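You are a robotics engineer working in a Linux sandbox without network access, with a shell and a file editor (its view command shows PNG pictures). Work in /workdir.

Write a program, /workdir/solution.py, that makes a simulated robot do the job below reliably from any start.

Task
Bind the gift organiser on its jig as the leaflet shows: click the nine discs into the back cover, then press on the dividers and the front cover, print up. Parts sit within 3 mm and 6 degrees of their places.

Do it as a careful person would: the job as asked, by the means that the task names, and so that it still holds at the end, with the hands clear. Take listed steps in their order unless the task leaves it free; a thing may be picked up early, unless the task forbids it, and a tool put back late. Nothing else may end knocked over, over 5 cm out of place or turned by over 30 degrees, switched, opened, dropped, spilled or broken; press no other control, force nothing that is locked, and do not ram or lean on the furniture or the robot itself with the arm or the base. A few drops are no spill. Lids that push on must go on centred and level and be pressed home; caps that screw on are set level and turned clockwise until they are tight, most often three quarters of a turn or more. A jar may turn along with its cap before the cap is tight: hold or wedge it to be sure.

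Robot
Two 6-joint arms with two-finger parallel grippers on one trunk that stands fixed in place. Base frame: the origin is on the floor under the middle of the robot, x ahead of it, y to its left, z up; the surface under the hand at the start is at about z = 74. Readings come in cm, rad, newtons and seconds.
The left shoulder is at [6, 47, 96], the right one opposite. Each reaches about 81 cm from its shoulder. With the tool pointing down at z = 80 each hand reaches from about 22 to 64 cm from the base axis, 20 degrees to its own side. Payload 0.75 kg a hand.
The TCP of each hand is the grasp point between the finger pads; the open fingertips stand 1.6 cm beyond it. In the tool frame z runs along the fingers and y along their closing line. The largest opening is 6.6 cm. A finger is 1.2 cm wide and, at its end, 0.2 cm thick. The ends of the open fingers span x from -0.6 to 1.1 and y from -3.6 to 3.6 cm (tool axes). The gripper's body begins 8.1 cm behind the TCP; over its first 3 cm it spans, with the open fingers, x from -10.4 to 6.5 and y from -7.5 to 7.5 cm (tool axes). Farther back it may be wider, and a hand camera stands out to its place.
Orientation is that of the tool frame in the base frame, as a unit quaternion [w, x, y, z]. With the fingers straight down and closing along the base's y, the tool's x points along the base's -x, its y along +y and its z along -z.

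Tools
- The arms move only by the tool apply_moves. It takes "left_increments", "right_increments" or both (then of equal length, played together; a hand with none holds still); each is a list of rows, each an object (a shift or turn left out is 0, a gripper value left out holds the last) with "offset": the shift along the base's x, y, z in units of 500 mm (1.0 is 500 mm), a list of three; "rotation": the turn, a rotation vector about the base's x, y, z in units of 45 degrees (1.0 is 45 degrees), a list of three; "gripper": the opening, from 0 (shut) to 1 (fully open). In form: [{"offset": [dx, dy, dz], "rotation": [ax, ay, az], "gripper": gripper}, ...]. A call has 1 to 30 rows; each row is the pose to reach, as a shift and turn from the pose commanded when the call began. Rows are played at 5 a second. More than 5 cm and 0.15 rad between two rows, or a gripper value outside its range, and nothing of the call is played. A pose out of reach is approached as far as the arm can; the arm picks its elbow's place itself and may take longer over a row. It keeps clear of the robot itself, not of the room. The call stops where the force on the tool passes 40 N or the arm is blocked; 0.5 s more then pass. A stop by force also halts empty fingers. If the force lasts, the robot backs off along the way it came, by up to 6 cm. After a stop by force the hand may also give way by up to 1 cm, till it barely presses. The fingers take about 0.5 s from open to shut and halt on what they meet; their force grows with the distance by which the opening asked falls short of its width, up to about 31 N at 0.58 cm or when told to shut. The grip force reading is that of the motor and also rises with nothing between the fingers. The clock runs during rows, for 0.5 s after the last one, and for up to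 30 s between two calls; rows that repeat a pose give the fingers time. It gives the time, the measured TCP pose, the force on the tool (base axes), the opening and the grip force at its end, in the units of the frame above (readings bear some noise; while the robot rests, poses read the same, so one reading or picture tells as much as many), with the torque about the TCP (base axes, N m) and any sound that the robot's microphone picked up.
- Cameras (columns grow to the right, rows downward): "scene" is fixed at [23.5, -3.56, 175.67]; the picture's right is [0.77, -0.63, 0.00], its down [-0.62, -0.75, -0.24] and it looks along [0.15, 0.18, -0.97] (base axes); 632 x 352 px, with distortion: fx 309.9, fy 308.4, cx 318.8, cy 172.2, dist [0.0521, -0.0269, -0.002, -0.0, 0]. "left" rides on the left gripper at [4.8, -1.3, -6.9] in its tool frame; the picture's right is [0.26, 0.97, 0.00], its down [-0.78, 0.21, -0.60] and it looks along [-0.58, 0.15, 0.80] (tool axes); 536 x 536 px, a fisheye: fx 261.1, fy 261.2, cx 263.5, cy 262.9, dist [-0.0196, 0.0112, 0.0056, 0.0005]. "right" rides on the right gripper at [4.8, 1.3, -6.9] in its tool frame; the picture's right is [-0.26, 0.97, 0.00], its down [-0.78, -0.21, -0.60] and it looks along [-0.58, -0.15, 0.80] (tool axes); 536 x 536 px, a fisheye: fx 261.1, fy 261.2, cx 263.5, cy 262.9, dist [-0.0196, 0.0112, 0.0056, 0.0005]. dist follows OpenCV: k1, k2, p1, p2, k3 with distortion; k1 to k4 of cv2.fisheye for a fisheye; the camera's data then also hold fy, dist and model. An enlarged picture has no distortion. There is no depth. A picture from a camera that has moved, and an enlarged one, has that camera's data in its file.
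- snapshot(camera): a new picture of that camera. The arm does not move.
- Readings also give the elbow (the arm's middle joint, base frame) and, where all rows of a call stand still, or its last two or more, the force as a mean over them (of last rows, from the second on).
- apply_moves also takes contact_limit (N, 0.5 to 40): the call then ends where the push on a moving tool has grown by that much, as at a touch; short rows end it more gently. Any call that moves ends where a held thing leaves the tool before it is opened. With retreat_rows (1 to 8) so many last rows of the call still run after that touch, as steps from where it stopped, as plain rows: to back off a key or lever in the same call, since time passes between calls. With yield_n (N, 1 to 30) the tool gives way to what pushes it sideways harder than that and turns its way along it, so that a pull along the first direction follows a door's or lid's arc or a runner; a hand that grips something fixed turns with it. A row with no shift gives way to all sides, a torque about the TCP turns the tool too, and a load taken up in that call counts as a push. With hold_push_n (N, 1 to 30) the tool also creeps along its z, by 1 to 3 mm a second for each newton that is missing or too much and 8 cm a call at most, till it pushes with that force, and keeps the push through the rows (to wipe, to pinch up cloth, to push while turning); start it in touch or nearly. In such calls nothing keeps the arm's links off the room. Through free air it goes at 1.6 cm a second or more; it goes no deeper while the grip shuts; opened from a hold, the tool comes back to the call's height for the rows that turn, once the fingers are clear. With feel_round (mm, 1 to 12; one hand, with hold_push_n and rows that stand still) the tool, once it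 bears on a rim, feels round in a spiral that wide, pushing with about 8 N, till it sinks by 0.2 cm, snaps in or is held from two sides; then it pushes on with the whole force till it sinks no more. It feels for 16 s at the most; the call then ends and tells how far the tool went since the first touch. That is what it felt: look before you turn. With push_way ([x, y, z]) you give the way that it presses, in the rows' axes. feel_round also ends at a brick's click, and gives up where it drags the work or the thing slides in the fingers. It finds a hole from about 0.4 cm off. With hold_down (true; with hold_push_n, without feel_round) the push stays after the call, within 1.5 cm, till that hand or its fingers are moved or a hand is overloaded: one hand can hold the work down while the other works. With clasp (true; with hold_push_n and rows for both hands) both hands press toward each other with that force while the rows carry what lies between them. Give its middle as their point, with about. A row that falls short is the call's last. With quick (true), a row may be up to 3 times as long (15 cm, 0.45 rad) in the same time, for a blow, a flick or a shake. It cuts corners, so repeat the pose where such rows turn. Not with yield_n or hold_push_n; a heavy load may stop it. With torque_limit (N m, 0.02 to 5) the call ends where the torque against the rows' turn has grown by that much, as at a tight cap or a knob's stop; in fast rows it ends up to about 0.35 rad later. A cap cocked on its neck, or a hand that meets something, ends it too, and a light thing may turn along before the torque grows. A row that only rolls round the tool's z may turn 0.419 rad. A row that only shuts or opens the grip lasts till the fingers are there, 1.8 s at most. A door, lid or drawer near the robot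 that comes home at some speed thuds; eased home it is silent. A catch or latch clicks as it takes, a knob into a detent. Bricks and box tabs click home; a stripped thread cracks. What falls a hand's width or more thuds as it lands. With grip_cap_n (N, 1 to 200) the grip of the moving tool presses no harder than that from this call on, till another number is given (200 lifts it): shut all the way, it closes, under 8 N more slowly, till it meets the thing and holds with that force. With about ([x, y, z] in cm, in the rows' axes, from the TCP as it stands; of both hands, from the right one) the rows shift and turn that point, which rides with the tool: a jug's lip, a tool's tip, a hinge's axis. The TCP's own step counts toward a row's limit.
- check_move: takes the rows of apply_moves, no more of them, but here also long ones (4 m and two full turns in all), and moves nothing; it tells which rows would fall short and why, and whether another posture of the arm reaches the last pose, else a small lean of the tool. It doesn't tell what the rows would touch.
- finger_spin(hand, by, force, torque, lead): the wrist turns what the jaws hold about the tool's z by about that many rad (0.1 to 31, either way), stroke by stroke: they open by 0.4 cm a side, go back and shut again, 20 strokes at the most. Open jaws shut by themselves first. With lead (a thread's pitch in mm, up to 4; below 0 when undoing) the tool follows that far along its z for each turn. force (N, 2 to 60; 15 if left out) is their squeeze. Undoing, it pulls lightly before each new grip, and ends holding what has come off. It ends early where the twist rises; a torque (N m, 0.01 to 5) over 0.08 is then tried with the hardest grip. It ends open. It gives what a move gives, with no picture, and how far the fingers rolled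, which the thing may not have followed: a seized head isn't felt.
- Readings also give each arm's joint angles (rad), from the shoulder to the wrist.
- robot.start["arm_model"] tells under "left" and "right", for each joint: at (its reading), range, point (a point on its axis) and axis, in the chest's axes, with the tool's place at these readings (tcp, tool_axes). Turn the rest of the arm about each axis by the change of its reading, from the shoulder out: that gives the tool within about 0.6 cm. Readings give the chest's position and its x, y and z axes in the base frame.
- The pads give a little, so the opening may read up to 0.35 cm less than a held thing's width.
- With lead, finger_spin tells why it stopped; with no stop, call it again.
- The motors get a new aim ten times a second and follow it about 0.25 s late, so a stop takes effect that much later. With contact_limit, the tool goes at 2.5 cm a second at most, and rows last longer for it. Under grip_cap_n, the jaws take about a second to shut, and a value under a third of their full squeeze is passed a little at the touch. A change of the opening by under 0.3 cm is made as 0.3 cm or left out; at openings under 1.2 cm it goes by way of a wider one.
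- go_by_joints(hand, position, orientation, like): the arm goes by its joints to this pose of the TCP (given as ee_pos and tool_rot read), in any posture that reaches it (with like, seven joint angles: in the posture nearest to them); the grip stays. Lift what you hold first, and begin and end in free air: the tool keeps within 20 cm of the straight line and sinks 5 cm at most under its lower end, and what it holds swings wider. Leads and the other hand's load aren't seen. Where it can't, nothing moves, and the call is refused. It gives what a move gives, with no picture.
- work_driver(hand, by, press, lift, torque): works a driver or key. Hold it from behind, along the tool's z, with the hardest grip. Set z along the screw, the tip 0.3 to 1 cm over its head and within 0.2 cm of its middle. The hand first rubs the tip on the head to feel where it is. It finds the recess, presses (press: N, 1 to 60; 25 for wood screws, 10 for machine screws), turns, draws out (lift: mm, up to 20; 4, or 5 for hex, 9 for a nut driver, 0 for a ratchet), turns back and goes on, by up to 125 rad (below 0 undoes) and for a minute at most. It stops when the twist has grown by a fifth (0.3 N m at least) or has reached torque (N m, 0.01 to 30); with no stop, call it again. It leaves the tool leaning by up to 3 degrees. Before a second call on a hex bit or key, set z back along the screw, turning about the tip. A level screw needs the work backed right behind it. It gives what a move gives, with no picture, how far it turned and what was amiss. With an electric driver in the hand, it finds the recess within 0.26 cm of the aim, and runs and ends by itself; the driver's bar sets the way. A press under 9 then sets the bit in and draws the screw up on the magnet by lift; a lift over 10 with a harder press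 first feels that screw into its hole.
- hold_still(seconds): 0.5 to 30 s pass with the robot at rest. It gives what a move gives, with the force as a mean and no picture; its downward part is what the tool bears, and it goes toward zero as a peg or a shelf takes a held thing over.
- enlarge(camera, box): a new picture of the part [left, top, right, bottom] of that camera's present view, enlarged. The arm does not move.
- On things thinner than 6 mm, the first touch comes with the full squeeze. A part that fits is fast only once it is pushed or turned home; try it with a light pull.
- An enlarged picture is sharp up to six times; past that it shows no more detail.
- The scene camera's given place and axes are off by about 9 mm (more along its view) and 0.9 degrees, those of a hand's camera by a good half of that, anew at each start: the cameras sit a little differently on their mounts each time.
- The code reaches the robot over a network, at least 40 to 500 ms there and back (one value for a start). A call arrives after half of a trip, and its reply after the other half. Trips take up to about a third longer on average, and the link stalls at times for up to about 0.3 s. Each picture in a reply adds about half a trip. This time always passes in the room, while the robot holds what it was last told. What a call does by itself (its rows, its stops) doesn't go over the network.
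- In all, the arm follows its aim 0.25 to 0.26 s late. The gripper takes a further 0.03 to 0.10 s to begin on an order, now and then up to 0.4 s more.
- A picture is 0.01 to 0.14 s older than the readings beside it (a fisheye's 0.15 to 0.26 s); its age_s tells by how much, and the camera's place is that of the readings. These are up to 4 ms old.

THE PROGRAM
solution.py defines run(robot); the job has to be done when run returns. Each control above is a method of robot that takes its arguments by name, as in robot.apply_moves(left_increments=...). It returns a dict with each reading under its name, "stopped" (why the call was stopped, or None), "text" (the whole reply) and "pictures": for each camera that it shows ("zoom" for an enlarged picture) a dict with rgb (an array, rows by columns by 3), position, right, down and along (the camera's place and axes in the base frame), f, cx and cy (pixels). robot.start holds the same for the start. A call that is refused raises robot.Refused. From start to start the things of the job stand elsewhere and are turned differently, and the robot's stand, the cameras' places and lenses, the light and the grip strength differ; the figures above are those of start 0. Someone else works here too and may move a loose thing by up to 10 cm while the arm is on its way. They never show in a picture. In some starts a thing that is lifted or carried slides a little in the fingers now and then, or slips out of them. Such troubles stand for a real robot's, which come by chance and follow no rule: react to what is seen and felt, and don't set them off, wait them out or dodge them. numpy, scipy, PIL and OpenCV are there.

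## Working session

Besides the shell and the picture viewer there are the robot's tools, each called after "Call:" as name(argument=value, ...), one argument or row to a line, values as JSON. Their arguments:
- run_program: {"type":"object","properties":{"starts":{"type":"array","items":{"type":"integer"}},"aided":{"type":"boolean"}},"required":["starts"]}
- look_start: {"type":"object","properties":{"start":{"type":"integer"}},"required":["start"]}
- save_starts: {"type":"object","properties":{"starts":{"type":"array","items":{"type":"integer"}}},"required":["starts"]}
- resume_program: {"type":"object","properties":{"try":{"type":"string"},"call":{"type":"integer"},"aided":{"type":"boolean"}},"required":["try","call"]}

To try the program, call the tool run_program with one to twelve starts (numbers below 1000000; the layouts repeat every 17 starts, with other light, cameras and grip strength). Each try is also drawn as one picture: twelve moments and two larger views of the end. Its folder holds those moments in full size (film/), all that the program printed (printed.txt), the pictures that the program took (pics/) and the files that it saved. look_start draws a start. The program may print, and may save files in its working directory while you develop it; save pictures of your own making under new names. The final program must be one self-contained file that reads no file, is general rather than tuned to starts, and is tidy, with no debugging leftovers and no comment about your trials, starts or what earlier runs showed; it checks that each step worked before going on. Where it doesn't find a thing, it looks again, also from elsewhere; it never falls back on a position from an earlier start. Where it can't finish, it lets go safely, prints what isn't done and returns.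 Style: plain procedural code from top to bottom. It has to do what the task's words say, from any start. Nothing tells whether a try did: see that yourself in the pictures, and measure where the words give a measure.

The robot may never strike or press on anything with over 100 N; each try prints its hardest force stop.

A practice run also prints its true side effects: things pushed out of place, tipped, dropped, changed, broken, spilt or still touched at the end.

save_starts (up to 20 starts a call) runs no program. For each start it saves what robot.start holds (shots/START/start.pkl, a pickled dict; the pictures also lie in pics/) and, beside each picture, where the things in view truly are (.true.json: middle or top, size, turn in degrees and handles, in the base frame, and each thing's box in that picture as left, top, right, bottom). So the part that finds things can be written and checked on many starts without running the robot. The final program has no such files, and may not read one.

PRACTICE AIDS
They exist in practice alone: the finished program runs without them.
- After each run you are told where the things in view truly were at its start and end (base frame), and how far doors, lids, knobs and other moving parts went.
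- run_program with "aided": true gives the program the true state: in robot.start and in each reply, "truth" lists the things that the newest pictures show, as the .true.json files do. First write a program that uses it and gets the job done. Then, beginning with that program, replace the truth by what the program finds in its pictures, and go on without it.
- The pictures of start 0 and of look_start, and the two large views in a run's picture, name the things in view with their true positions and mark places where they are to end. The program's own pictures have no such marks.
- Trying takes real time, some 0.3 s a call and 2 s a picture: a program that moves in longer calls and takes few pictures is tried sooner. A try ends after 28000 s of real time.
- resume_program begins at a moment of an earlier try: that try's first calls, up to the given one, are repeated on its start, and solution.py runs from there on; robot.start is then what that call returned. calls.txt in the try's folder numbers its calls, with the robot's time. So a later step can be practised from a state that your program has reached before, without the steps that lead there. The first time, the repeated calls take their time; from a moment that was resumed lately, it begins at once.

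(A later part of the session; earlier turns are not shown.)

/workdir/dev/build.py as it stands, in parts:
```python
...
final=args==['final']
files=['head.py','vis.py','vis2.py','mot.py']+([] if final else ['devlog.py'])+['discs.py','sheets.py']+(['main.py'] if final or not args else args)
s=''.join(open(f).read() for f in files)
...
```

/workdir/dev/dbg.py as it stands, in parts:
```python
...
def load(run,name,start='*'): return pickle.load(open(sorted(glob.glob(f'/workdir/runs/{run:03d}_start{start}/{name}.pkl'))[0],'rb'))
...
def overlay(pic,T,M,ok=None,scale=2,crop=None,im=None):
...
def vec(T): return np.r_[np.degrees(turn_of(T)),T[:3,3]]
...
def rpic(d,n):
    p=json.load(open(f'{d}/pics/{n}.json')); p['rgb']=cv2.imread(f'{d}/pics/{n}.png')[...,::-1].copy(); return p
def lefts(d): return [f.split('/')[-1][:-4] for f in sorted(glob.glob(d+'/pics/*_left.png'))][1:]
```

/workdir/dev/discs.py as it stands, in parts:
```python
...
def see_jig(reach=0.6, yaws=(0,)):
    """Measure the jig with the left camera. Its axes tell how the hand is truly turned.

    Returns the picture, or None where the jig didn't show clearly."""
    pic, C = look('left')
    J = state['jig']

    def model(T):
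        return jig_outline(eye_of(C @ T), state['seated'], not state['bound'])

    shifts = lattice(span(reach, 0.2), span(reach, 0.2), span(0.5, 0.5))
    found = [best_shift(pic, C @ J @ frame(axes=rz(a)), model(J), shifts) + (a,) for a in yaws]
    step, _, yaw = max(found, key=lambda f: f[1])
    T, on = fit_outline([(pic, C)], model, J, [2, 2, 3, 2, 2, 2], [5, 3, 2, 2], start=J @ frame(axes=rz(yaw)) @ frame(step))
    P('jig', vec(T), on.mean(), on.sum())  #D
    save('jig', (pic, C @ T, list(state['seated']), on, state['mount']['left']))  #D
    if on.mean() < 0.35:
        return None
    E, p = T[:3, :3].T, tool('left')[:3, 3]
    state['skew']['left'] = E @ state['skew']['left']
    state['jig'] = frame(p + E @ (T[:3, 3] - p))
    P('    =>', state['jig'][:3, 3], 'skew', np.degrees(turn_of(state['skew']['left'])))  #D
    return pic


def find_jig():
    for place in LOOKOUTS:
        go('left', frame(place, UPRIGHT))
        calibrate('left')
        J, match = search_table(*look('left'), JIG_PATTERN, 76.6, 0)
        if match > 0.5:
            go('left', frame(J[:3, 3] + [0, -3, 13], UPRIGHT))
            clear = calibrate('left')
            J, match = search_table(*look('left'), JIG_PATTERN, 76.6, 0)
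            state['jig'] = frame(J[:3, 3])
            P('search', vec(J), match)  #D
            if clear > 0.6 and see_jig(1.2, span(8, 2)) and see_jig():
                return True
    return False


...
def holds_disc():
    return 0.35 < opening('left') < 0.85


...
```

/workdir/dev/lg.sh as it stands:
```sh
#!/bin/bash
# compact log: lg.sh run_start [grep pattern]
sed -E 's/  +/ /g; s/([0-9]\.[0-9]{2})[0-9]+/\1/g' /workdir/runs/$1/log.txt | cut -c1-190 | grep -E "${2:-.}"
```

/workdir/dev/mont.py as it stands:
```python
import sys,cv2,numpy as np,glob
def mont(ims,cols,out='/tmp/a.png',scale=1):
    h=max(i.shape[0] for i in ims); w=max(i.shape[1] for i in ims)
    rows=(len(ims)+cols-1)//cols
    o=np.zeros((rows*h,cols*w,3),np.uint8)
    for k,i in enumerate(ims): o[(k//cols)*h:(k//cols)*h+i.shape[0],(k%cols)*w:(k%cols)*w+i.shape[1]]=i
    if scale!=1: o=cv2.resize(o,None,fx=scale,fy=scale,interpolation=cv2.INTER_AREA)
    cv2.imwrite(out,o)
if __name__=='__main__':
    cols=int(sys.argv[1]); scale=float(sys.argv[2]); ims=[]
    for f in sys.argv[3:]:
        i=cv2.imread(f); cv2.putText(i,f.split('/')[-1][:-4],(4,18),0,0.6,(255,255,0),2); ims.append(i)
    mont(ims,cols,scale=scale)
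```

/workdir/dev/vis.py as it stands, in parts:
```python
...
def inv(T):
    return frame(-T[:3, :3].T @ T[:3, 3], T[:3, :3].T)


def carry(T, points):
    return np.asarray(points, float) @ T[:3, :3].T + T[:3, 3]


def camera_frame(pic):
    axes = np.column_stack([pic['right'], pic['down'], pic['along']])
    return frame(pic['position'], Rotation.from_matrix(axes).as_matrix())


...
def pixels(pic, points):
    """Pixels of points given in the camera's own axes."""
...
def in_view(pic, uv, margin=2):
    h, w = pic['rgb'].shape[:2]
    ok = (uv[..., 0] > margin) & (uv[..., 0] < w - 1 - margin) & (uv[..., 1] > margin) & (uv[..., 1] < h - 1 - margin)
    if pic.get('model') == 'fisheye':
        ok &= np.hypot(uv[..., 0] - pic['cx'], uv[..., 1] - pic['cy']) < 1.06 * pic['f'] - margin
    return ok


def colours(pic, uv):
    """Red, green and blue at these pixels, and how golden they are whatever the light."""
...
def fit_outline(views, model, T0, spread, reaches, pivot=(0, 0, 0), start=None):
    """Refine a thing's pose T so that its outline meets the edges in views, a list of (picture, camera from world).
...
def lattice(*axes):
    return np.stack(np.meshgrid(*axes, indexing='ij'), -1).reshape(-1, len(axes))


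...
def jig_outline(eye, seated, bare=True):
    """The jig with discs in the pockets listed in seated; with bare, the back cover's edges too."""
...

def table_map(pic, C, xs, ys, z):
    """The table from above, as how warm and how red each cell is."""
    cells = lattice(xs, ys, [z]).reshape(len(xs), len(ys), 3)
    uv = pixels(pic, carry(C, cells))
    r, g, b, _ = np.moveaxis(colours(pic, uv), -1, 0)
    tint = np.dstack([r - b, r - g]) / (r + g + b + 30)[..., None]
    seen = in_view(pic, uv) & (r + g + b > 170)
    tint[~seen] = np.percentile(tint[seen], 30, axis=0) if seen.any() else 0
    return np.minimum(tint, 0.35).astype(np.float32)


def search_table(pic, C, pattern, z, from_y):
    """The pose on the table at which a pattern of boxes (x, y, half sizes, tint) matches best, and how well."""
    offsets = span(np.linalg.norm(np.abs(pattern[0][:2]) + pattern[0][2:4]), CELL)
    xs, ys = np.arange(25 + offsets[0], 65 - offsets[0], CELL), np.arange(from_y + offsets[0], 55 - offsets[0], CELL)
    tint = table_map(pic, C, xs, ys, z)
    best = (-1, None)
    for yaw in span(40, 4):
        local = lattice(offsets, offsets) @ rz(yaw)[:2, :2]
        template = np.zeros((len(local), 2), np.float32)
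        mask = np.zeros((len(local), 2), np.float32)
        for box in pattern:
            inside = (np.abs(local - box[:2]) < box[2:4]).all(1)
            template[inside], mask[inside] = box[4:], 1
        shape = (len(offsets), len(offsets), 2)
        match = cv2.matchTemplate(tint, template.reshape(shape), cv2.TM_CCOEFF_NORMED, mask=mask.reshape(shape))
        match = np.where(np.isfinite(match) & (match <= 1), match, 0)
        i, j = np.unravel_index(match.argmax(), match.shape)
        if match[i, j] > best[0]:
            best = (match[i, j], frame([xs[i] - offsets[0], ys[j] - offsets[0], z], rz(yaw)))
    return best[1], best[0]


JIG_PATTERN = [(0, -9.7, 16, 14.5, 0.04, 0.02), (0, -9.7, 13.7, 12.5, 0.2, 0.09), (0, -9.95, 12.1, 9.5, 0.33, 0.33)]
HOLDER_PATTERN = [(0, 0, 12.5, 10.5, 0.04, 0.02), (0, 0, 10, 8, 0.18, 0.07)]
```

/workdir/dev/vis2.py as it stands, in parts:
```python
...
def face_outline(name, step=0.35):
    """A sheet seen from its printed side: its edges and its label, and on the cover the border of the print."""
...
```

```bash
cd /workdir/dev && python3 - <<'E'
s=open('vis.py').read()
a=s.index('def table_map'); b=s.index('def search_table')
s=s[:a]+'''def table_map(pic, C, xs, ys, z):
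    """The table from above, as whether each cell is wooden or red, and whether it is red."""
    cells = lattice(xs, ys, [z]).reshape(len(xs), len(ys), 3)
    uv = pixels(pic, carry(C, cells))
    r, g, b, _ = np.moveaxis(colours(pic, uv), -1, 0)
    tint = np.dstack([g - b, r - g]) / (r + g + b + 30)[..., None]
    seen = in_view(pic, uv) & (r + g + b > 170)
    tint -= np.median(tint[seen], axis=0) if seen.any() else 0
    tint = np.clip((tint - (0.006, 0.07)) / (0.022, 0.08), 0, 1) * seen[..., None]
    return np.dstack([tint.max(2), tint[..., 1]]).astype(np.float32)


'''+s[b:]
s=s.replace("JIG_PATTERN = [(0, -9.7, 16, 14.5, 0.04, 0.02), (0, -9.7, 13.7, 12.5, 0.2, 0.09), (0, -9.95, 12.1, 9.5, 0.33, 0.33)]","JIG_PATTERN = [(0, -9.7, 16, 14.5, 0, 0), (0, -9.7, 13.7, 12.5, 1, 0), (0, -9.95, 12.1, 9.5, 1, 1)]")
s=s.replace("HOLDER_PATTERN = [(0, 0, 12.5, 10.5, 0.04, 0.02), (0, 0, 10, 8, 0.18, 0.07)]","HOLDER_PATTERN = [(0, 0, 12.5, 10.5, 0, 0), (0, 0, 10, 8, 1, 0)]")
open('vis.py','w').write(s)
s=open('discs.py').read()
s=s.replace("match > 0.5","match > 0.35")
open('discs.py','w').write(s)
E
cat > /tmp/s1.py <<'E'
import sys; sys.path.insert(0,'/workdir/dev')
from dbg import *
ims=[]
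for d in sorted(glob.glob('/workdir/runs/02[78]_start*')):
    L=lefts(d); out=[]
    for n,pat,z in ((L[1],0,76.6),(L[3],0,76.6),(L[6],1,75.6)):
        pic=rpic(d,n); C=inv(camera_frame(pic))
        fy=0 if not pat else J[1,3]+9
        T1,m1=search_table(pic,C,[JIG_PATTERN,HOLDER_PATTERN][pat],z,fy)
        if not pat: J=T1
        out.append('%.2f %s'%(m1,np.round(vec(T1)[2:5],1)))
    print(d[-11:],*out)
E
python3 /tmp/s1.py
```

```text
/027_start3 0.70 [-4.  49.4 15.2] 0.55 [-4.  49.8 16.4] 0.90 [ 4. 51. 33.]
/027_start8 0.63 [-4.  39.  19.2] 0.61 [-4.  39.4 18.8] 0.92 [ 0. 39. 35.]
/028_start0 0.78 [ 0.  44.6 23.2] 0.61 [-4.  45.4 22.8] 0.95 [ 4.  45.8 39.8]
/028_start1 0.74 [ 4.  43.8 22.8] 0.54 [ 4.  43.8 22.8] 0.94 [ 4.  44.6 38.2]
028_start10 0.62 [ 0.  40.2 23.2] 0.58 [ 4.  39.8 22.8] 0.92 [-4.  43.  40.2]
028_start11 0.74 [ 8.  39.4 17.6] 0.64 [ 4.  39.4 17.6] 0.94 [ 8.  39.8 33. ]
028_start12 0.64 [ 8.  38.2 16.4] 0.62 [ 4.  38.2 17.2] 0.94 [-4.  38.6 31.4]
/028_start2 0.52 [ 8.  36.2 14.8] 0.57 [ 4.  37.  16.8] 0.91 [-8.  37.4 29.4]
028_start20 0.63 [-4.  48.6 13.6] 0.47 [ 0.  49.8 18. ] 0.81 [ 4.  51.  33.8]
/028_start4 0.58 [-4.  44.2 23.2] 0.54 [-4.  44.2 23.2] 0.81 [-16.   45.4  39. ]
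/028_start5 0.60 [ 4.  39.  15.2] 0.63 [ 4.  38.6 16. ] 0.94 [-12.   41.   31.4]
/028_start6 0.61 [-4.  41.8 21.6] 0.60 [ 4.  40.6 20. ] 0.95 [ 4.  43.4 36.2]
/028_start7 0.71 [-4.  44.2 18.4] 0.56 [-4.  44.6 18.4] 0.94 [ 8.  46.6 35.4]
/028_start9 0.62 [ 4.  39.8 17.2] 0.55 [ 4.  39.  17.2] 0.92 [16.  39.  32.6]
```

```bash
cd /workdir/dev && ./lg.sh 028_start10 | awk '/=== DISC 8/,0' | cut -c1-150 | head -50
```

```text
=== DISC 8 343.8
 346.4 l [ 1.99 21.8 -0.95] 9 g2.2 p [49.31 43.8 83.44] F [14.2, -1.2, -1.9] w 2.26 0.0 
holder [ 1.8 -0.09 -5.39 41.66 39.93 75.4 ] 0.67 0.66 0.96
 348.9 l [-0.61 0.6 -3.71] 6 p [49.16 44.41 81.38] F [4.8, -0.8, 5.0] w 2.26 0.1 
 350.6 l [-0.06 -0.16 -1.58] 4 p [49.08 44.43 79.8 ] F [2.7, 1.0, 5.6] w 2.26 0.1 
holder [ 1.74 -0.02 -5.45 41.63 39.77 75.34] 0.50 0.56 0.91
 352.5 l [-0.01 -0.27 0.01] 3 p [49.01 44.19 79.69] F [1.0, 0.5, 4.5] w 2.26 0.1 
 354.1 l [ 0.11 -0.03 -1.16] 4 p [48.79 44.06 78.37] F [-6.4, 0.8, 3.4] w 2.26 0.1 
 355.8 l [ 0.1 0.01 -0.64] 4 p [49.26 44.08 77.89] F [3.8, 0.7, 5.0] w 2.26 0.0 
 357.2 l [-0.22 0.07 -0.01] 3 p [49.15 44.06 77.8 ] F [1.3, 0.1, 2.7] w 2.26 0.0 
grasp [-0.28 0.17 0.48 -0.06 0.07 0.04]
 358.7 l [0. 0. 0.] 2 g0.0 p [49.11 44.06 77.79] F [-0.5, -0.7, 3.7] w 0.55 31.1 
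 360.5 l [0.83 0.04 4.17] 5 p [49.02 44.13 80.07] F [-2.2, -1.2, -9.3] w 0.55 31.1 
 361.7 l [0.06 0.05 3.76] 2 p [49.33 44.2 83.89] F [-1.3, -0.7, -8.3] w 0.55 31.0 
 364.4 l [ -0.3 -21.83 -1.41] 9 p [49.23 22.81 83.9 ] F [-14.6, 8.9, -0.7] w 0.55 31.1 
 366.2 l [ 0.26 -0.54 -1.35] 5 p [49.42 22.42 82.44] F [-12.4, 8.4, 3.2] w 0.55 31.1 
 367.8 l [-0.28 0.08 -1.06] 4 p [49.48 22.12 81.89] F [0.5, 0.2, 4.7] w 0.55 30.7 
jig [ 0.57 0.01 -0.69 39.27 22.68 76.56] 0.31 76
jig [ 1.06 0.29 -0.71 39.28 22.69 76.62] 0.33 79
 370.6 l [ 0.63 -0.38 6.97] 4 p [49.67 21.91 86.43] F [-2.6, 1.0, -8.9] w 0.55 31.7 
 372.6 l [-10.64 -2.4 2.84] 6 p [39.35 19.35 90.39] F [12.7, -9.4, -0.4] w 0.55 30.9 
jig [-1.04 0.23 0.06 39.16 22.55 76.68] 0.81 204
 => [39.22 22.79 76.74] skew [ 2.73 1.19 -0.45]
 375.4 l [10.16 3.25 -7.44] 6 p [49.25 22.6 83.89] F [-14.2, 7.8, 1.4] w 0.55 30.9 
 377.0 l [-0.1 0.17 -1.42] 4 p [49.51 22.55 82.98] F [1.5, -0.6, 5.1] w 0.55 30.8 
 378.4 l [-0.14 0.09 -1.14] 3 p [49.45 22.62 81.8 ] F [3.2, -1.8, 4.3] w 0.55 30.8 
jig [ 0.71 -0.54 0.02 39.33 22.64 76.47] 0.39 94
 => [39.28 22.58 76.56] skew [ 2.01 1.72 -0.5 ]
held [-0. -0.01 -0.03 0.04 -0.11 0.21] 0.75
hover [0.04 0.07 3.04]
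 380.8 l [-0.03 -0.04 -1.45] 5 p [49.55 22.64 80.37] F [4.4, -2.8, 3.5] w 0.55 30.3 
 382.3 l [-0.2 -0.07 -0. ] 3 p [49.33 22.54 80.28] F [1.8, -0.9, 3.8] w 0.55 31.2 
 383.7 l [ 0.15 -0.01 0. ] 3 p [49.31 22.56 80.24] F [-2.0, 0.7, 2.6] w 0.55 30.7 
 385.2 l [ 0.08 -0.01 0. ] 3 p [49.41 22.52 80.19] F [4.6, -1.9, 3.3] w 0.55 31.2 
jig [ 1.16 0. -0.03 39.25 22.57 76.55] 0.32 75
jig [ 1.19 0.04 -0.03 39.26 22.56 76.56] 0.31 73
 387.9 l [ 0.6 -0.37 6.88] 4 p [49.46 22.53 84.77] F [-1.8, 2.1, -8.6] w 0.55 31.1 
 390.0 l [-10.4 -2.84 4.52] 6 p [39.6 19.43 90.22] F [12.8, -9.5, -2.3] w 0.55 30.9 
jig [-0.76 0.5 -0.06 39.11 22.64 76.71] 0.81 204
 => [39.22 22.82 76.75] skew [ 2.77 1.23 -0.42]
 392.9 l [ 9.94 3.17 -7.26] 6 p [49.31 22.66 84.28] F [-14.7, 8.6, 0.4] w 0.55 31.2 
 394.8 l [-0.11 0.19 -1.8 ] 5 p [49.59 22.61 82.86] F [2.0, -2.9, 4.9] w 0.55 30.7 
 396.4 l [-0.25 -0.02 -1.01] 4 p [49.35 22.78 81.72] F [3.6, -1.3, 5.3] w 0.55 31.3 
jig [ 0.99 -0.36 0.06 39.33 22.64 76.49] 0.40 94
 => [39.29 22.56 76.56] skew [ 1.79 1.58 -0.5 ]
held [ 0. -0.01 -0.01 0.01 -0.08 0.08] 0.74
hover [-0.09 0.29 2.85]
 398.8 l [ 0.41 -0.43 -0.98] 5 p [49.37 22.56 80.28] F [-8.9, 6.1, 3.1] w 0.55 30.7 
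 400.2 l [ 0.04 -0.09 0. ] 3 p [49.41 22.44 80.23] F [-10.0, 6.1, 1.7] w 0.55 30.8 
jig [ 0.91 -0.17 -0.04 39.27 22.53 76.54] 0.32 75
```

```bash
cd /workdir/dev && for d in ../runs/028_start*; do echo -n "${d:11} "; grep "^jig" $d/log.txt | awk '{printf "%.2f ", $(NF-1)}' | tr ' ' '\n' | sort -n | head -6 | tr '\n' ' '; echo; done; python3 - <<'E'
from dbg import *
fs=sorted(glob.glob('/workdir/runs/028_start10/jig*.pkl'),key=lambda f:int(f.split('jig')[-1][:-4]))
ims=[]
for f in fs:
    pic,T,seated,on,mount=pickle.load(open(f,'rb'))
    if len(seated)==8 and on.mean()<0.35 and len(ims)<1 or len(seated)==4 and len(ims)<0:
        ims.append(overlay(pic,T,jig_outline(inv(T)[:3,3],seated),on[0],scale=2,crop=(0,0,536,400)))
mont(ims,1)
E
```

```text
_start0 0.48 0.54 0.55 0.56 0.58 0.59 
_start1 0.44 0.50 0.51 0.53 0.56 0.60 
_start10 0.31 0.32 0.32 0.32 0.32 0.32 
_start11 0.41 0.50 0.51 0.55 0.58 0.62 
_start12 0.43 0.50 0.51 0.55 0.57 0.62 
_start2 0.45 0.45 0.46 0.51 0.55 0.57 
_start20 0.37 0.40 0.40 0.42 0.46 0.47 
_start4 0.85 0.87 
_start5 0.39 0.44 0.48 0.52 0.54 0.57 
_start6 0.43 0.50 0.53 0.53 0.56 0.58 
_start7 0.44 0.49 0.50 0.55 0.56 0.60 
_start9 0.44 0.48 0.49 0.50 0.50 0.52 Traceback (most recent call last):
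  File "<stdin>", line 7, in <module>
  File "/workdir/dev/dbg.py", line 13, in overlay
    cv2.circle(im,(int(round(q[0])),int(round(q[1]))),1,(0,255,0) if ok is None or ok[k] else (255,0,255),-1)
                                                                                   ~~^^^
IndexError: index 239 is out of bounds for axis 0 with size 239
```

View /tmp/a.png

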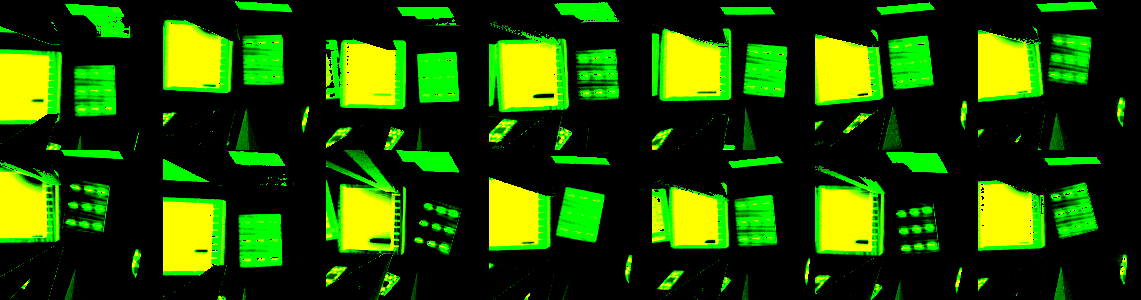

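```bash
cd /workdir/dev && cat >> dbg.py <<'E'
def files(d,name): return sorted(glob.glob(f'/workdir/runs/{d}/{name}[0-9]*.pkl'),key=lambda f:int(f.split(name)[-1][:-4]))
def ld(f): return pickle.load(open(f,'rb'))
E
python3 - <<'E'
from dbg import *
ims=[]
for f in files('028_start10','jig'):
    pic,T,seated,on,mount=ld(f)
    if len(seated)==8 and on.mean()<0.35 and len(ims)<1:
        M=jig_outline(inv(T)[:3,3],seated)
        _,on=fit_outline([(pic,np.eye(4))],M,T,[.01]*6,[2])
        ims.append(overlay(pic,T,M,on[0],scale=2,crop=(0,0,536,400)))
mont(ims,1)
E
```

```text
(no output)
```

View /tmp/a.png

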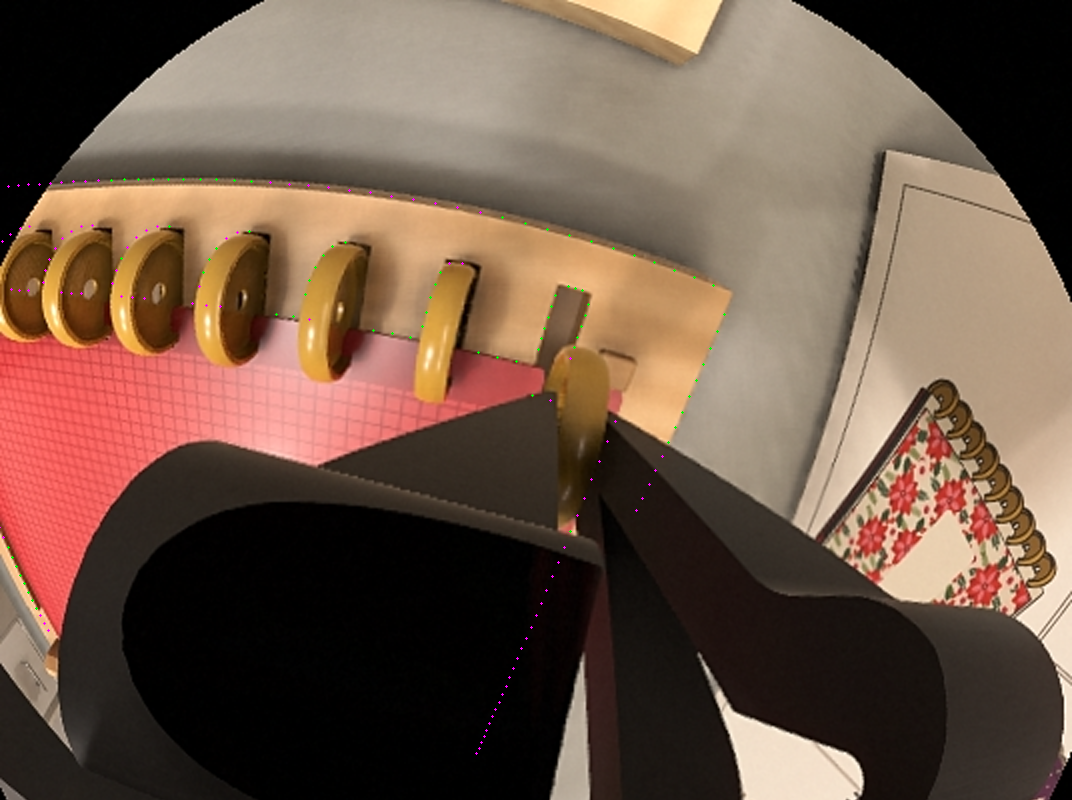

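```bash
cd /workdir/dev && sed -i 's/    if on.mean() < 0.35:\n        return None/X/' discs.py && python3 - <<'E'
s=open('discs.py').read()
s=s.replace("""    if on.mean() < 0.35:
        return None""","""    if on.mean() < (0.22 if holds_disc() else 0.5):
        return None""")
open('discs.py','w').write(s)
E
./lg.sh 028_start9 | awk '/===== green/,0' | grep -v glance | cut -c1-140 | head -70
```

```text
===== green 349.2
 351.6 l [-8.86 3.35 17.31] 9 g6.6 p [ 41.62 20.23 102.51] F [10.5, -6.5, -1.2] w 6.61 0.1 
watch [ 0.42 0.49 0.6 0. -0.07 -0.06] 0.86
sheet None [-91.27 -1.79 1.82 -1.26 -28.8 -1.27] 0.93 [-1.29 -2.29 0.02 -0.06 -0.1 -0.1 ]
likeness
 [[0. 0.69 0.1 0.27 0. 0.03]
 [0. 0.17 0.1 0.51 0.4 0.05]
 [0.31 0. 0.02 0.25 0.57 0.03]
 [0.47 0. 0.4 0.08 0.12 0.05]
 [0.08 0. 0.63 0.08 0.06 0.23]
 [0.03 0. 0.23 0.02 0. 0.37]]
 358.1 r [ -7.54 22.15 -10.91] 10 g6.6 p [ 24.24 -16.32 100.89] F [0.6, -3.2, 1.2] w 6.58 0.1 
 359.5 r [ 0.41 0. -3.62] 4 p [ 24.55 -16.25 97.58] F [-0.8, 2.7, 5.3] w 6.58 0.1 
sheet yellow [-91.19 -1.84 1.79 -1.26 -28.77 -1.3 ] 0.93 [-1.21 -0.01 -0. -0.02 -0.07 0.02]
corner [ 1.33 -0.87 0.52 -0.38 0.28 0.88] 0.58 lean 0.09 0.64
 364.5 r [ 0.26 -3.71 0.52] 4 g1.5 p [ 24.9 -19.84 97.4 ] F [0.9, 12.0, 0.5] w 1.54 0.1 
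 366.3 r [ 1.32 0.09 -2.88] 6 p [ 26.2 -19.86 95.25] F [-1.4, 0.8, 5.7] w 1.54 0.1 
stage [ 0.42 -0.35 -0.74 0.22 -0.07 0.2 ]
 367.9 r [ 1.76 0.2 -1.49] 5 p [ 28. -19.68 93.83] F [-0.7, 2.3, 4.8] w 1.54 0.1 
stage [-0. 0.24 0.07 -0.08 -0.02 -0.02]
 369.4 r [ 1.22 0.12 -1.35] 4 p [ 29.19 -19.55 92.42] F [-1.3, 1.1, 5.3] w 1.54 0.0 
stage [ 0.06 0.35 -0.08 0.06 0.01 0.02]
 370.8 r [ 0.88 0.11 -0.75] 4 p [ 30.13 -19.38 91.87] F [-2.9, -1.4, 10.0] w 1.47 0.0 
stage [-0.25 -0.63 0.02 -0.23 0.11 -0.12]
sheet yellow [-90.85 -1.64 1.69 -1.21 -28.7 -1.29] 0.94 [-0.86 0.18 0.05 0.07 -0.08 0.02]
 372.7 r [0. 0. 0.] 2 g0.0 p [ 30.16 -19.45 91.74] F [-1.1, -0.2, 8.6] w 0.03 29.2 
 374.1 r [0. 0.3 4.13] 4 p [ 30. -19.48 94.24] F [1.3, -0.9, -8.3] w 0.03 28.8 
 375.9 r [ 0.05 -0.01 18.88] 6 p [ 30.29 -18.79 113.12] F [0.0, 0.1, -7.9] w 0.03 28.9 
lifted [-0.24 -0.01 -0.21 -0.18 0.69 0.21]
 378.5 r [ 0.88 14.94 -3.19] 7 p [ 31.05 -4.49 110.58] F [-0.1, -2.1, -1.7] w 0.0 22.7 stopped in row 7 (right hand): the held thing left th
 380.9 r [ -0.04 13.96 -13.71] 9 p [31.11 8.99 96.91] F [-4.0, -16.5, -0.7] w 0.0 23.4 
 T green budget divider [38.0, -15.4, 89.0] 93.0 113 [80.2, 97.7]
 382.5 r [ 0. -0.1 10.69] 4 p [ 31.21 9.58 105.13] F [0.5, -2.2, -7.0] w 0.0 23.0 
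 384.8 r [ -1.77 -23.16 4.11] 8 g6.6 p [ 29.38 -13.6 111.53] F [3.4, 11.8, 4.6] w 6.58 0.0 
 T green budget divider [38.0, -15.4, 89.0] 93.0 113 [80.2, 97.7]
 386.3 l [-0.74 0.21 -0.84] 4 g6.6 p [ 40.89 20.62 101.37] F [13.0, -4.9, 2.1] w 6.61 0.0 
watch [ 0.43 0.5 0.69 0.03 -0.01 -0.08] 0.89
sheet green [-2.07 0.73 -0.61 0.11 -1.45 0.65] 0.58 [-2.07 0.73 -0.61 0.11 -1. 0.23]
sheet green [-1.98 0.78 -0.62 0.11 -1.44 0.69] 0.58 [-1.98 0.78 -0.62 -0.28 -0.08 0.58]
 390.8 l [ -1.37 -14.71 -17.39] 9 g0.0 p [39.19 6.18 84.86] F [-9.1, 10.9, 0.7] w 0.0 21.9 
 392.6 l [ 0.07 0.03 -3.22] 6 p [39.26 5.9 82.05] F [0.7, -2.4, 4.8] w 0.0 21.2 
 394.0 l [ 0.09 0.09 -1.93] 4 p [39.38 6.04 80.08] F [0.1, 0.6, 4.0] w 0.0 21.3 
 395.2 l [ 0. 0. -0.25] 3 p [39.37 6.07 79.83] F [2.5, -1.5, 4.4] w 0.0 20.8 
 396.4 l [ 0. 0. -0.25] 3 p [39.4 6.1 79.59] F [-0.7, -0.1, 3.8] w 0.0 21.5 
 397.6 l [ 0. 0. -0.25] 3 p [39.39 6.12 79.32] F [-0.6, 0.1, 4.7] w 0.0 21.6 
 398.8 l [ 0. 0. -0.25] 3 p [39.41 6.11 79.04] F [-1.0, 0.1, 4.7] w 0.0 21.5 
 400.1 l [ 0. 0. -0.25] 3 p [39.41 6.13 78.79] F [-1.1, 1.2, 4.7] w 0.0 21.1 
 401.4 l [ 0. 0. -0.25] 3 p [39.43 6.12 78.48] F [-1.3, 0.9, 4.1] w 0.0 21.1 
 402.6 l [ 0. 0. -0.25] 3 p [39.44 6.11 78.43] F [-1.6, 1.4, 5.9] w 0.0 21.3 
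 403.9 l [ 0. 0. -0.25] 3 p [39.48 6.06 78.42] F [0.2, 0.8, 9.3] w 0.0 21.4 
 406.7 l [-0. 1.29 0. ] 11 {'hold_push_n': 3} p [39.41 6.23 78.43] F [8.3, -12.4, 10.9] w 0.0 21.5 
 409.3 l [0.07 1.12 0. ] 10 {'hold_push_n': 3} p [39.32 6.94 78.42] F [8.5, -17.0, 8.7] w 0.0 21.8 
 410.9 l [0.16 0.41 0. ] 5 {'hold_push_n': 3} p [39.31 7.16 78.43] F [4.4, -14.9, 10.5] w 0.0 21.5 
 412.3 l [0.17 0.19 0. ] 4 {'hold_push_n': 3} p [39.32 7.2 78.43] F [4.1, -16.3, 9.2] w 0.0 21.6 
 414.3 l [0. 0. 7.] 7 p [39.22 9.38 82.08] F [-0.7, -0.8, -7.6] w 0.0 21.4 
 T green budget divider [38.0, -15.4, 89.0] 93.0 113 [80.2, 97.7]
 417.0 l [ 1.43 11.34 19.24] 10 g6.6 p [ 41.31 20.08 101.96] F [1.0, -1.8, -6.1] w 6.58 0.0 
watch [ 0.48 0.43 0.71 -0.05 -0.05 -0.02] 0.88
sheet green [-2.17 0.6 -0.37 0.07 -1.45 0.64] 0.59 [-2.17 0.6 -0.37 0.07 -1. 0.22]
sheet green [-2.03 0.55 -0.37 0.07 -1.42 0.69] 0.60 [-2.02 0.58 -2.37 0.26 -0.66 0.59]
 421.4 l [ -1.94 -14.12 -18.3 ] 9 g0.0 p [39.16 6.42 85.02] F [-7.8, 10.9, 1.9] w 0.0 22.8 
 423.2 l [ 0.02 -0.25 -3.34] 6 p [39.46 5.99 82.07] F [1.2, -0.6, 4.4] w 0.0 23.0 
 424.8 l [-0.08 0.05 -1.91] 5 p [39.39 6. 80.2 ] F [2.4, -1.4, 4.3] w 0.0 23.1 
 426.0 l [ 0. 0. -0.25] 3 p [39.3 6.06 79.82] F [-0.7, 0.5, 4.7] w 0.0 22.8 
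 427.2 l [ 0. 0. -0.25] 3 p [39.33 6.05 79.71] F [1.2, -0.8, 4.4] w 0.0 23.2 
 428.4 l [ 0. 0. -0.25] 3 p [39.3 6.06 79.34] F [0.2, 0.2, 4.5] w 0.0 22.9 
 429.6 l [ 0. 0. -0.25] 3 p [39.3 6.02 79.23] F [0.7, 1.2, 4.3] w 0.0 22.6 
 430.9 l [ 0. 0. -0.25] 3 p [39.3 6.04 78.93] F [2.3, -1.9, 4.5] w 0.0 23.1 
 432.1 l [ 0. 0. -0.25] 3 p [39.25 6.08 78.73] F [0.5, -0.2, 4.0] w 0.0 22.4 
 433.3 l [ 0. 0. -0.25] 3 p [39.25 6.08 78.43] F [-1.0, 1.7, 7.0] w 0.0 22.8 
```

View /workdir/runs/028_start9/film.png

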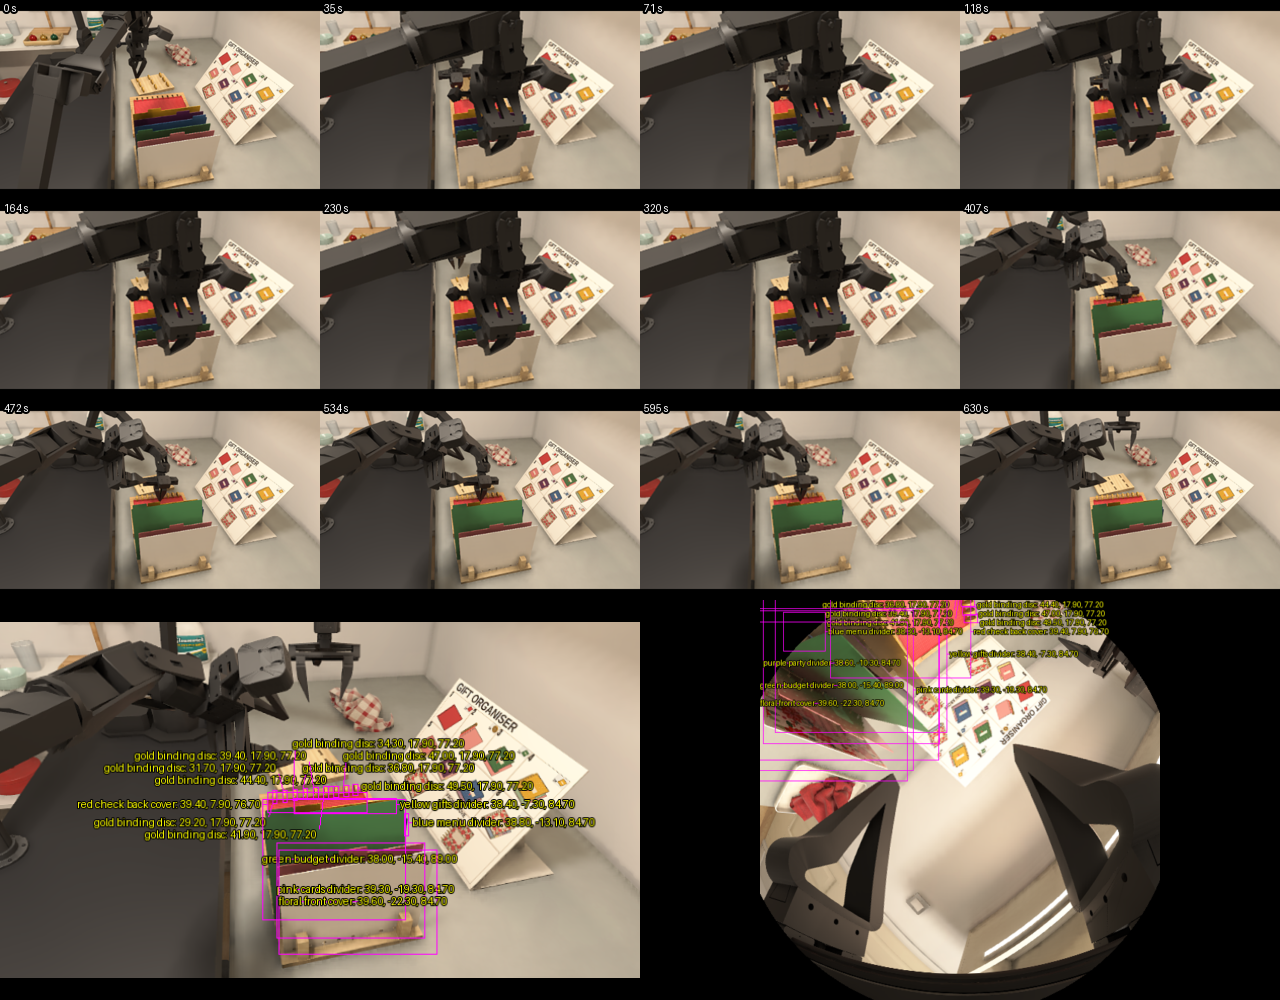

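```bash
cd /workdir/dev && for d in ../runs/02[78]_start*; do echo -n "${d:11} "; ./lg.sh ${d:8} | awk '/^lifted/{f=1;next} f&&/^sheet/{match($0,/\[[^[]*\]$/); split(substr($0,RSTART+1,RLENGTH-2),a," "); printf "%s:%.1f ",substr($2,1,2),a[3]; f=0} /left th/{printf "LEFT "}'; ./lg.sh ${d:8} | grep " r .*w 0.03" | head -1 | awk '{print $NF}'; done; ./lg.sh 028_start12 | awk '/===== floral/,0' | grep -v glance | cut -c1-140 | head -60
```

```text
_start3 gr:0.2 ye:0.9 pi:0.0 pu:0.9 bl:0.7 fl:-1.4 _start8 gr:0.6 ye:1.3 pi:1.1 pu:0.7 bl:1.2 fl:0.5 33.1
_start0 gr:-1.6 ye:-1.4 pi:-1.8 pu:-2.5 bl:-1.7 fl:-1.3 _start1 gr:-1.5 ye:-1.2 pi:-1.4 pu:-2.8 bl:-1.1 fl:-2.0 _start10 _start11 gr:-0.2 ye:0.1 pi:-0.1 pu:-0.1 bl:0.8 _start12 gr:-1.6 ye:-0.7 pi:-1.2 pu:-1.4 bl:-0.8 30.0
_start2 gr:0.0 ye:0.8 pi:0.1 pu:0.4 bl:0.0 fl:-0.5 _start20 gr:1.0 ye:0.5 pi:0.3 pu:-0.8 bl:0.6 33.3
_start4 _start5 gr:-1.9 ye:-0.9 pi:-2.9 pu:-1.7 bl:-2.4 fl:-3.5 32.7
_start6 gr:0.6 ye:0.2 pi:1.1 pu:0.8 bl:1.6 fl:5.3 _start7 gr:-1.1 ye:-0.1 pi:-0.6 pu:-0.3 bl:3.3 fl:-1.0 32.7
_start9 LEFT gr:-0.6 29.2
===== floral 936.5
 939.6 l [ 0.58 5.87 18.52] 9 g6.6 p [ 41.3 20.42 102.1 ] F [4.6, -3.6, -2.9] w 6.59 0.1 
watch [-0.66 0.82 -1.36 0.14 -0.13 0.41] 0.96
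sheet floral [-89.11 -10.91 10.55 1.86 -45.31 -1.08] 0.64 [ 0.39 -0.25 -0.28 0.56 -0.29 0.11]
 944.0 r [ -2.07 -14.13 -10.36] 8 g6.6 p [ 27.2 -27.54 101.83] F [1.8, 10.1, 2.8] w 6.59 0.0 
 945.8 r [ 0.15 0.58 -4.69] 5 p [ 27.35 -27.24 97.63] F [0.5, -0.4, 6.8] w 6.59 0.0 
sheet floral [-89.17 -11.04 10.77 1.8 -45.33 -1.09] 0.61 [ 0.33 -0.23 -0.21 -0.05 -0.28 0. ]
sheet floral [-89.29 -1.72 3.37 1.62 -45.16 -1.07] 0.52 [ 0.62 -9.25 1.08 -0.28 -0.3 -0.05]
 955.0 r [ 0.04 0.18 11.67] 5 p [ 27.33 -26.93 108.23] F [2.7, 2.4, -7.7] w 6.59 0.0 
 956.6 l [-0.6 0.46 -0.55] 4 g6.6 p [ 40.89 20.71 101.97] F [10.0, -5.8, -0.6] w 6.59 0.1 
watch [-0.62 0.81 -1.38 0.15 -0.14 0.39] 0.96
sheet floral [-89.55 -8.39 8.51 1.86 -45.44 -1.11] 0.56 [ 0.16 -7.51 0.07 0.07 -0.26 -0.21]
sheet floral [-89.28 -7.08 7.54 1.83 -45.53 -1.16] 0.56 [ 0.5 -9.32 0.29 -0.12 -0.21 0.4 ]
 966.2 r [ 1.55 -8.37 -7.54] 6 g6.6 p [ 28.84 -35.24 101.36] F [5.8, 6.2, 5.2] w 6.59 0.2 
 967.8 r [ 0.2 0.23 -4.12] 4 p [ 28.96 -35.06 97.75] F [-0.8, -1.2, 8.0] w 6.59 0.1 
sheet floral [-89.07 -10.54 10.21 1.85 -45.29 -1.07] 0.61 [ 0.48 -3.91 -0.25 -0.01 -0.3 0.23]
sheet floral [-89.43 -1.49 3.01 1.67 -45.05 -1.04] 0.53 [ 0.49 -8.87 1. -0.26 -0.33 0.08]
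 976.7 r [ 0.04 0.01 11.49] 5 p [ 29.16 -34.83 108.08] F [1.2, 3.3, -7.3] w 6.59 0.2 
 978.3 l [ 0.3 -0.05 -1.52] 4 g6.6 p [ 40.99 20.95 101.76] F [1.8, 0.1, 5.0] w 6.59 0.1 
watch [-0.65 0.75 -1.33 0.11 -0.16 0.35] 0.96
sheet floral [-89.81 -7.47 7.74 1.82 -45.35 -1.09] 0.56 [-0.04 -6.81 0.18 0.01 -0.28 -0.21]
sheet floral [-89.54 -2.9 4.17 1.71 -45.09 -1.06] 0.55 [ 0.37 -10.5 0.83 -0.24 -0.31 0.06]
 988.0 r [-3.51 11.72 -7.59] 6 g6.6 p [ 25.56 -23.49 101.13] F [0.0, -9.0, -4.6] w 6.59 0.0 
 989.6 r [-0.2 0.02 -2.69] 4 p [ 25.47 -23.33 98.84] F [0.0, 0.4, 5.5] w 6.59 0.1 
sheet floral [-89.57 -9.16 9.15 1.83 -45.38 -1.05] 0.60 [ 0.09 -7.16 -0.02 -0.03 -0.32 -0.24]
sheet floral [-89.71 -1.37 3.05 1.64 -45.19 -1.04] 0.53 [ 0.21 -8.82 1.08 -0.26 -0.33 -0.02]
corner [-0.98 -1.09 2.75 -1.13 -0.07 -1.27] 0.47 lean 0.06 0.49
 999.8 r [ 2.08 -6.99 0.08] 5 g3.0 p [ 27.46 -30.18 98.35] F [2.3, 10.2, 1.0] w 2.98 0.0 
 1001.8 r [ 1.48 0.16 -2.67] 6 p [ 28.86 -30.16 96.15] F [-2.9, -2.1, 2.9] w 2.98 0.1 
stage [ 0.49 0.8 -0.61 0.25 -0.08 0.25]
 1003.7 r [ 1.67 0.19 -1.51] 5 p [ 30.59 -29.86 94.82] F [-2.0, 1.5, 7.3] w 2.98 0.1 
stage [-0.15 -0.2 0.22 -0.17 0.11 -0.09]
 1005.3 r [ 1.13 -0.02 -1.53] 4 p [ 31.73 -29.95 93.28] F [-2.1, 0.9, 6.0] w 2.98 0.0 
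stage [ 0.23 0.17 -0.04 0. -0.07 0.01]
 1006.9 r [ 0.79 0.12 -0.89] 4 p [ 32.57 -29.83 92.3 ] F [-1.2, 3.1, 4.2] w 2.98 0.1 
stage [-0.15 -0.31 0.22 0.02 -0.01 0.11]
sheet floral [-89.62 -8.2 8.27 1.83 -45.41 -1.08] 0.59 [ 0.1 -7.67 0.04 0.01 -0.29 -0.2 ]
sheet floral [-89.67 -8.77 8.7 1.84 -45.38 -1.07] 0.59 [ 0.02 -5.13 -0.04 0.27 -0.3 -0.06]
 1015.1 r [0. 0. 0.] 2 g3.0 p [ 32.51 -29.93 92.15] F [-1.4, 0.0, 3.0] w 2.98 0.1 
 1017.5 r [-5.11 -0.47 6.48] 8 p [ 27.38 -30.57 97.83] F [3.8, 1.3, -8.8] w 2.98 0.0 
 1019.6 r [5.17 0.7 9.56] 6 p [ 32.36 -29.66 107.79] F [-4.9, -5.4, -6.7] w 2.98 0.0 
 1021.2 l [ 0.02 -0.05 1.45] 4 g6.6 p [ 41.02 20.89 101.65] F [-2.9, 1.1, -6.2] w 6.59 0.0 
watch [-0.66 0.8 -1.35 0.16 -0.15 0.37] 0.96
sheet floral [-89.24 -10.46 10.3 1.87 -45.39 -1.11] 0.60 [ 0.31 -2.1 -0.14 0.01 -0.26 -0.06]
sheet floral [-89.37 -2.5 3.93 1.7 -45.19 -1.09] 0.54 [ 0.54 -10.1 0.94 -0.22 -0.27 -0.07]
 1030.8 r [-6.15 3.32 -6.25] 5 g6.6 p [ 26.48 -26.23 102.19] F [2.3, -0.7, 4.4] w 6.59 0.0 
 1032.6 r [ 0.16 0.3 -4.13] 5 p [ 26.48 -26.03 98.07] F [-2.3, 0.7, 6.4] w 6.59 0.0 
sheet floral [-89. -8.52 8.62 1.8 -45.36 -1.1 ] 0.59 [ 0.71 -6.83 0.04 -0.04 -0.27 -0.19]
sheet floral [-88.99 -1.79 3.24 1.65 -45.01 -1.06] 0.53 [ 0.93 -9.21 0.98 -0.28 -0.31 0.04]
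corner [ 1.83 -1.2 1.21 0.21 -0.37 -0.76] 0.47 lean 0.09 0.51
 1042.7 r [ 1.39 -5.28 1.32] 4 g3.0 p [ 27.94 -31.17 98.82] F [3.8, 10.0, 2.4] w 2.98 0.2 
 1044.8 r [ 1.34 0.18 -2.67] 6 p [ 29.33 -31.01 96.65] F [-1.8, 1.4, 6.5] w 2.98 0.0 
stage [ 0.43 0.36 -0.2 0.12 0.02 0.34]
 1046.6 r [ 1.49 0.18 -1.57] 5 p [ 30.81 -30.87 95.11] F [-1.4, 2.0, 6.7] w 2.98 0.0 
stage [ 0.04 0.24 0.06 -0.01 -0.03 -0.03]
 1048.2 r [ 1.16 0.2 -1.39] 4 p [ 31.94 -30.61 93.7 ] F [-2.1, 2.3, 6.2] w 2.98 0.0 
stage [-0.07 -0.15 -0.28 0.04 0.06 -0. ]
 1049.9 r [ 0.77 0.01 -0.95] 4 p [ 32.67 -30.69 92.72] F [-1.9, 0.6, 5.0] w 2.98 0.1 
stage [ 0.41 -0.12 0.03 0.11 -0.12 0. ]
sheet floral [-89.19 -8.2 8.45 1.79 -45.4 -1.12] 0.59 [ 0.53 -7.4 0.15 0. -0.25 -0.32]
```

```bash
cd /workdir/dev && python3 - <<'E'
from dbg import *
ims=[]
for d in ('028_start12','027_start3'):
    L=[ld(f) for f in files(d,'sheet')]
    L=[x for x in L if x[3]=='floral']
    for pic,eye,S,name,on,guess,spread,pivot in (L[0],L[2]):
        M=face_outline(name); uv=pixels(pic,carry(eye@S,[0,-9.5,0])).astype(int)
        ims.append(overlay(pic,eye@S,M,on[0],scale=4,crop=(uv[0]-80,uv[1]-55,uv[0]+80,uv[1]+55)))
mont(ims,2)
E
```

```text
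(no output)
```

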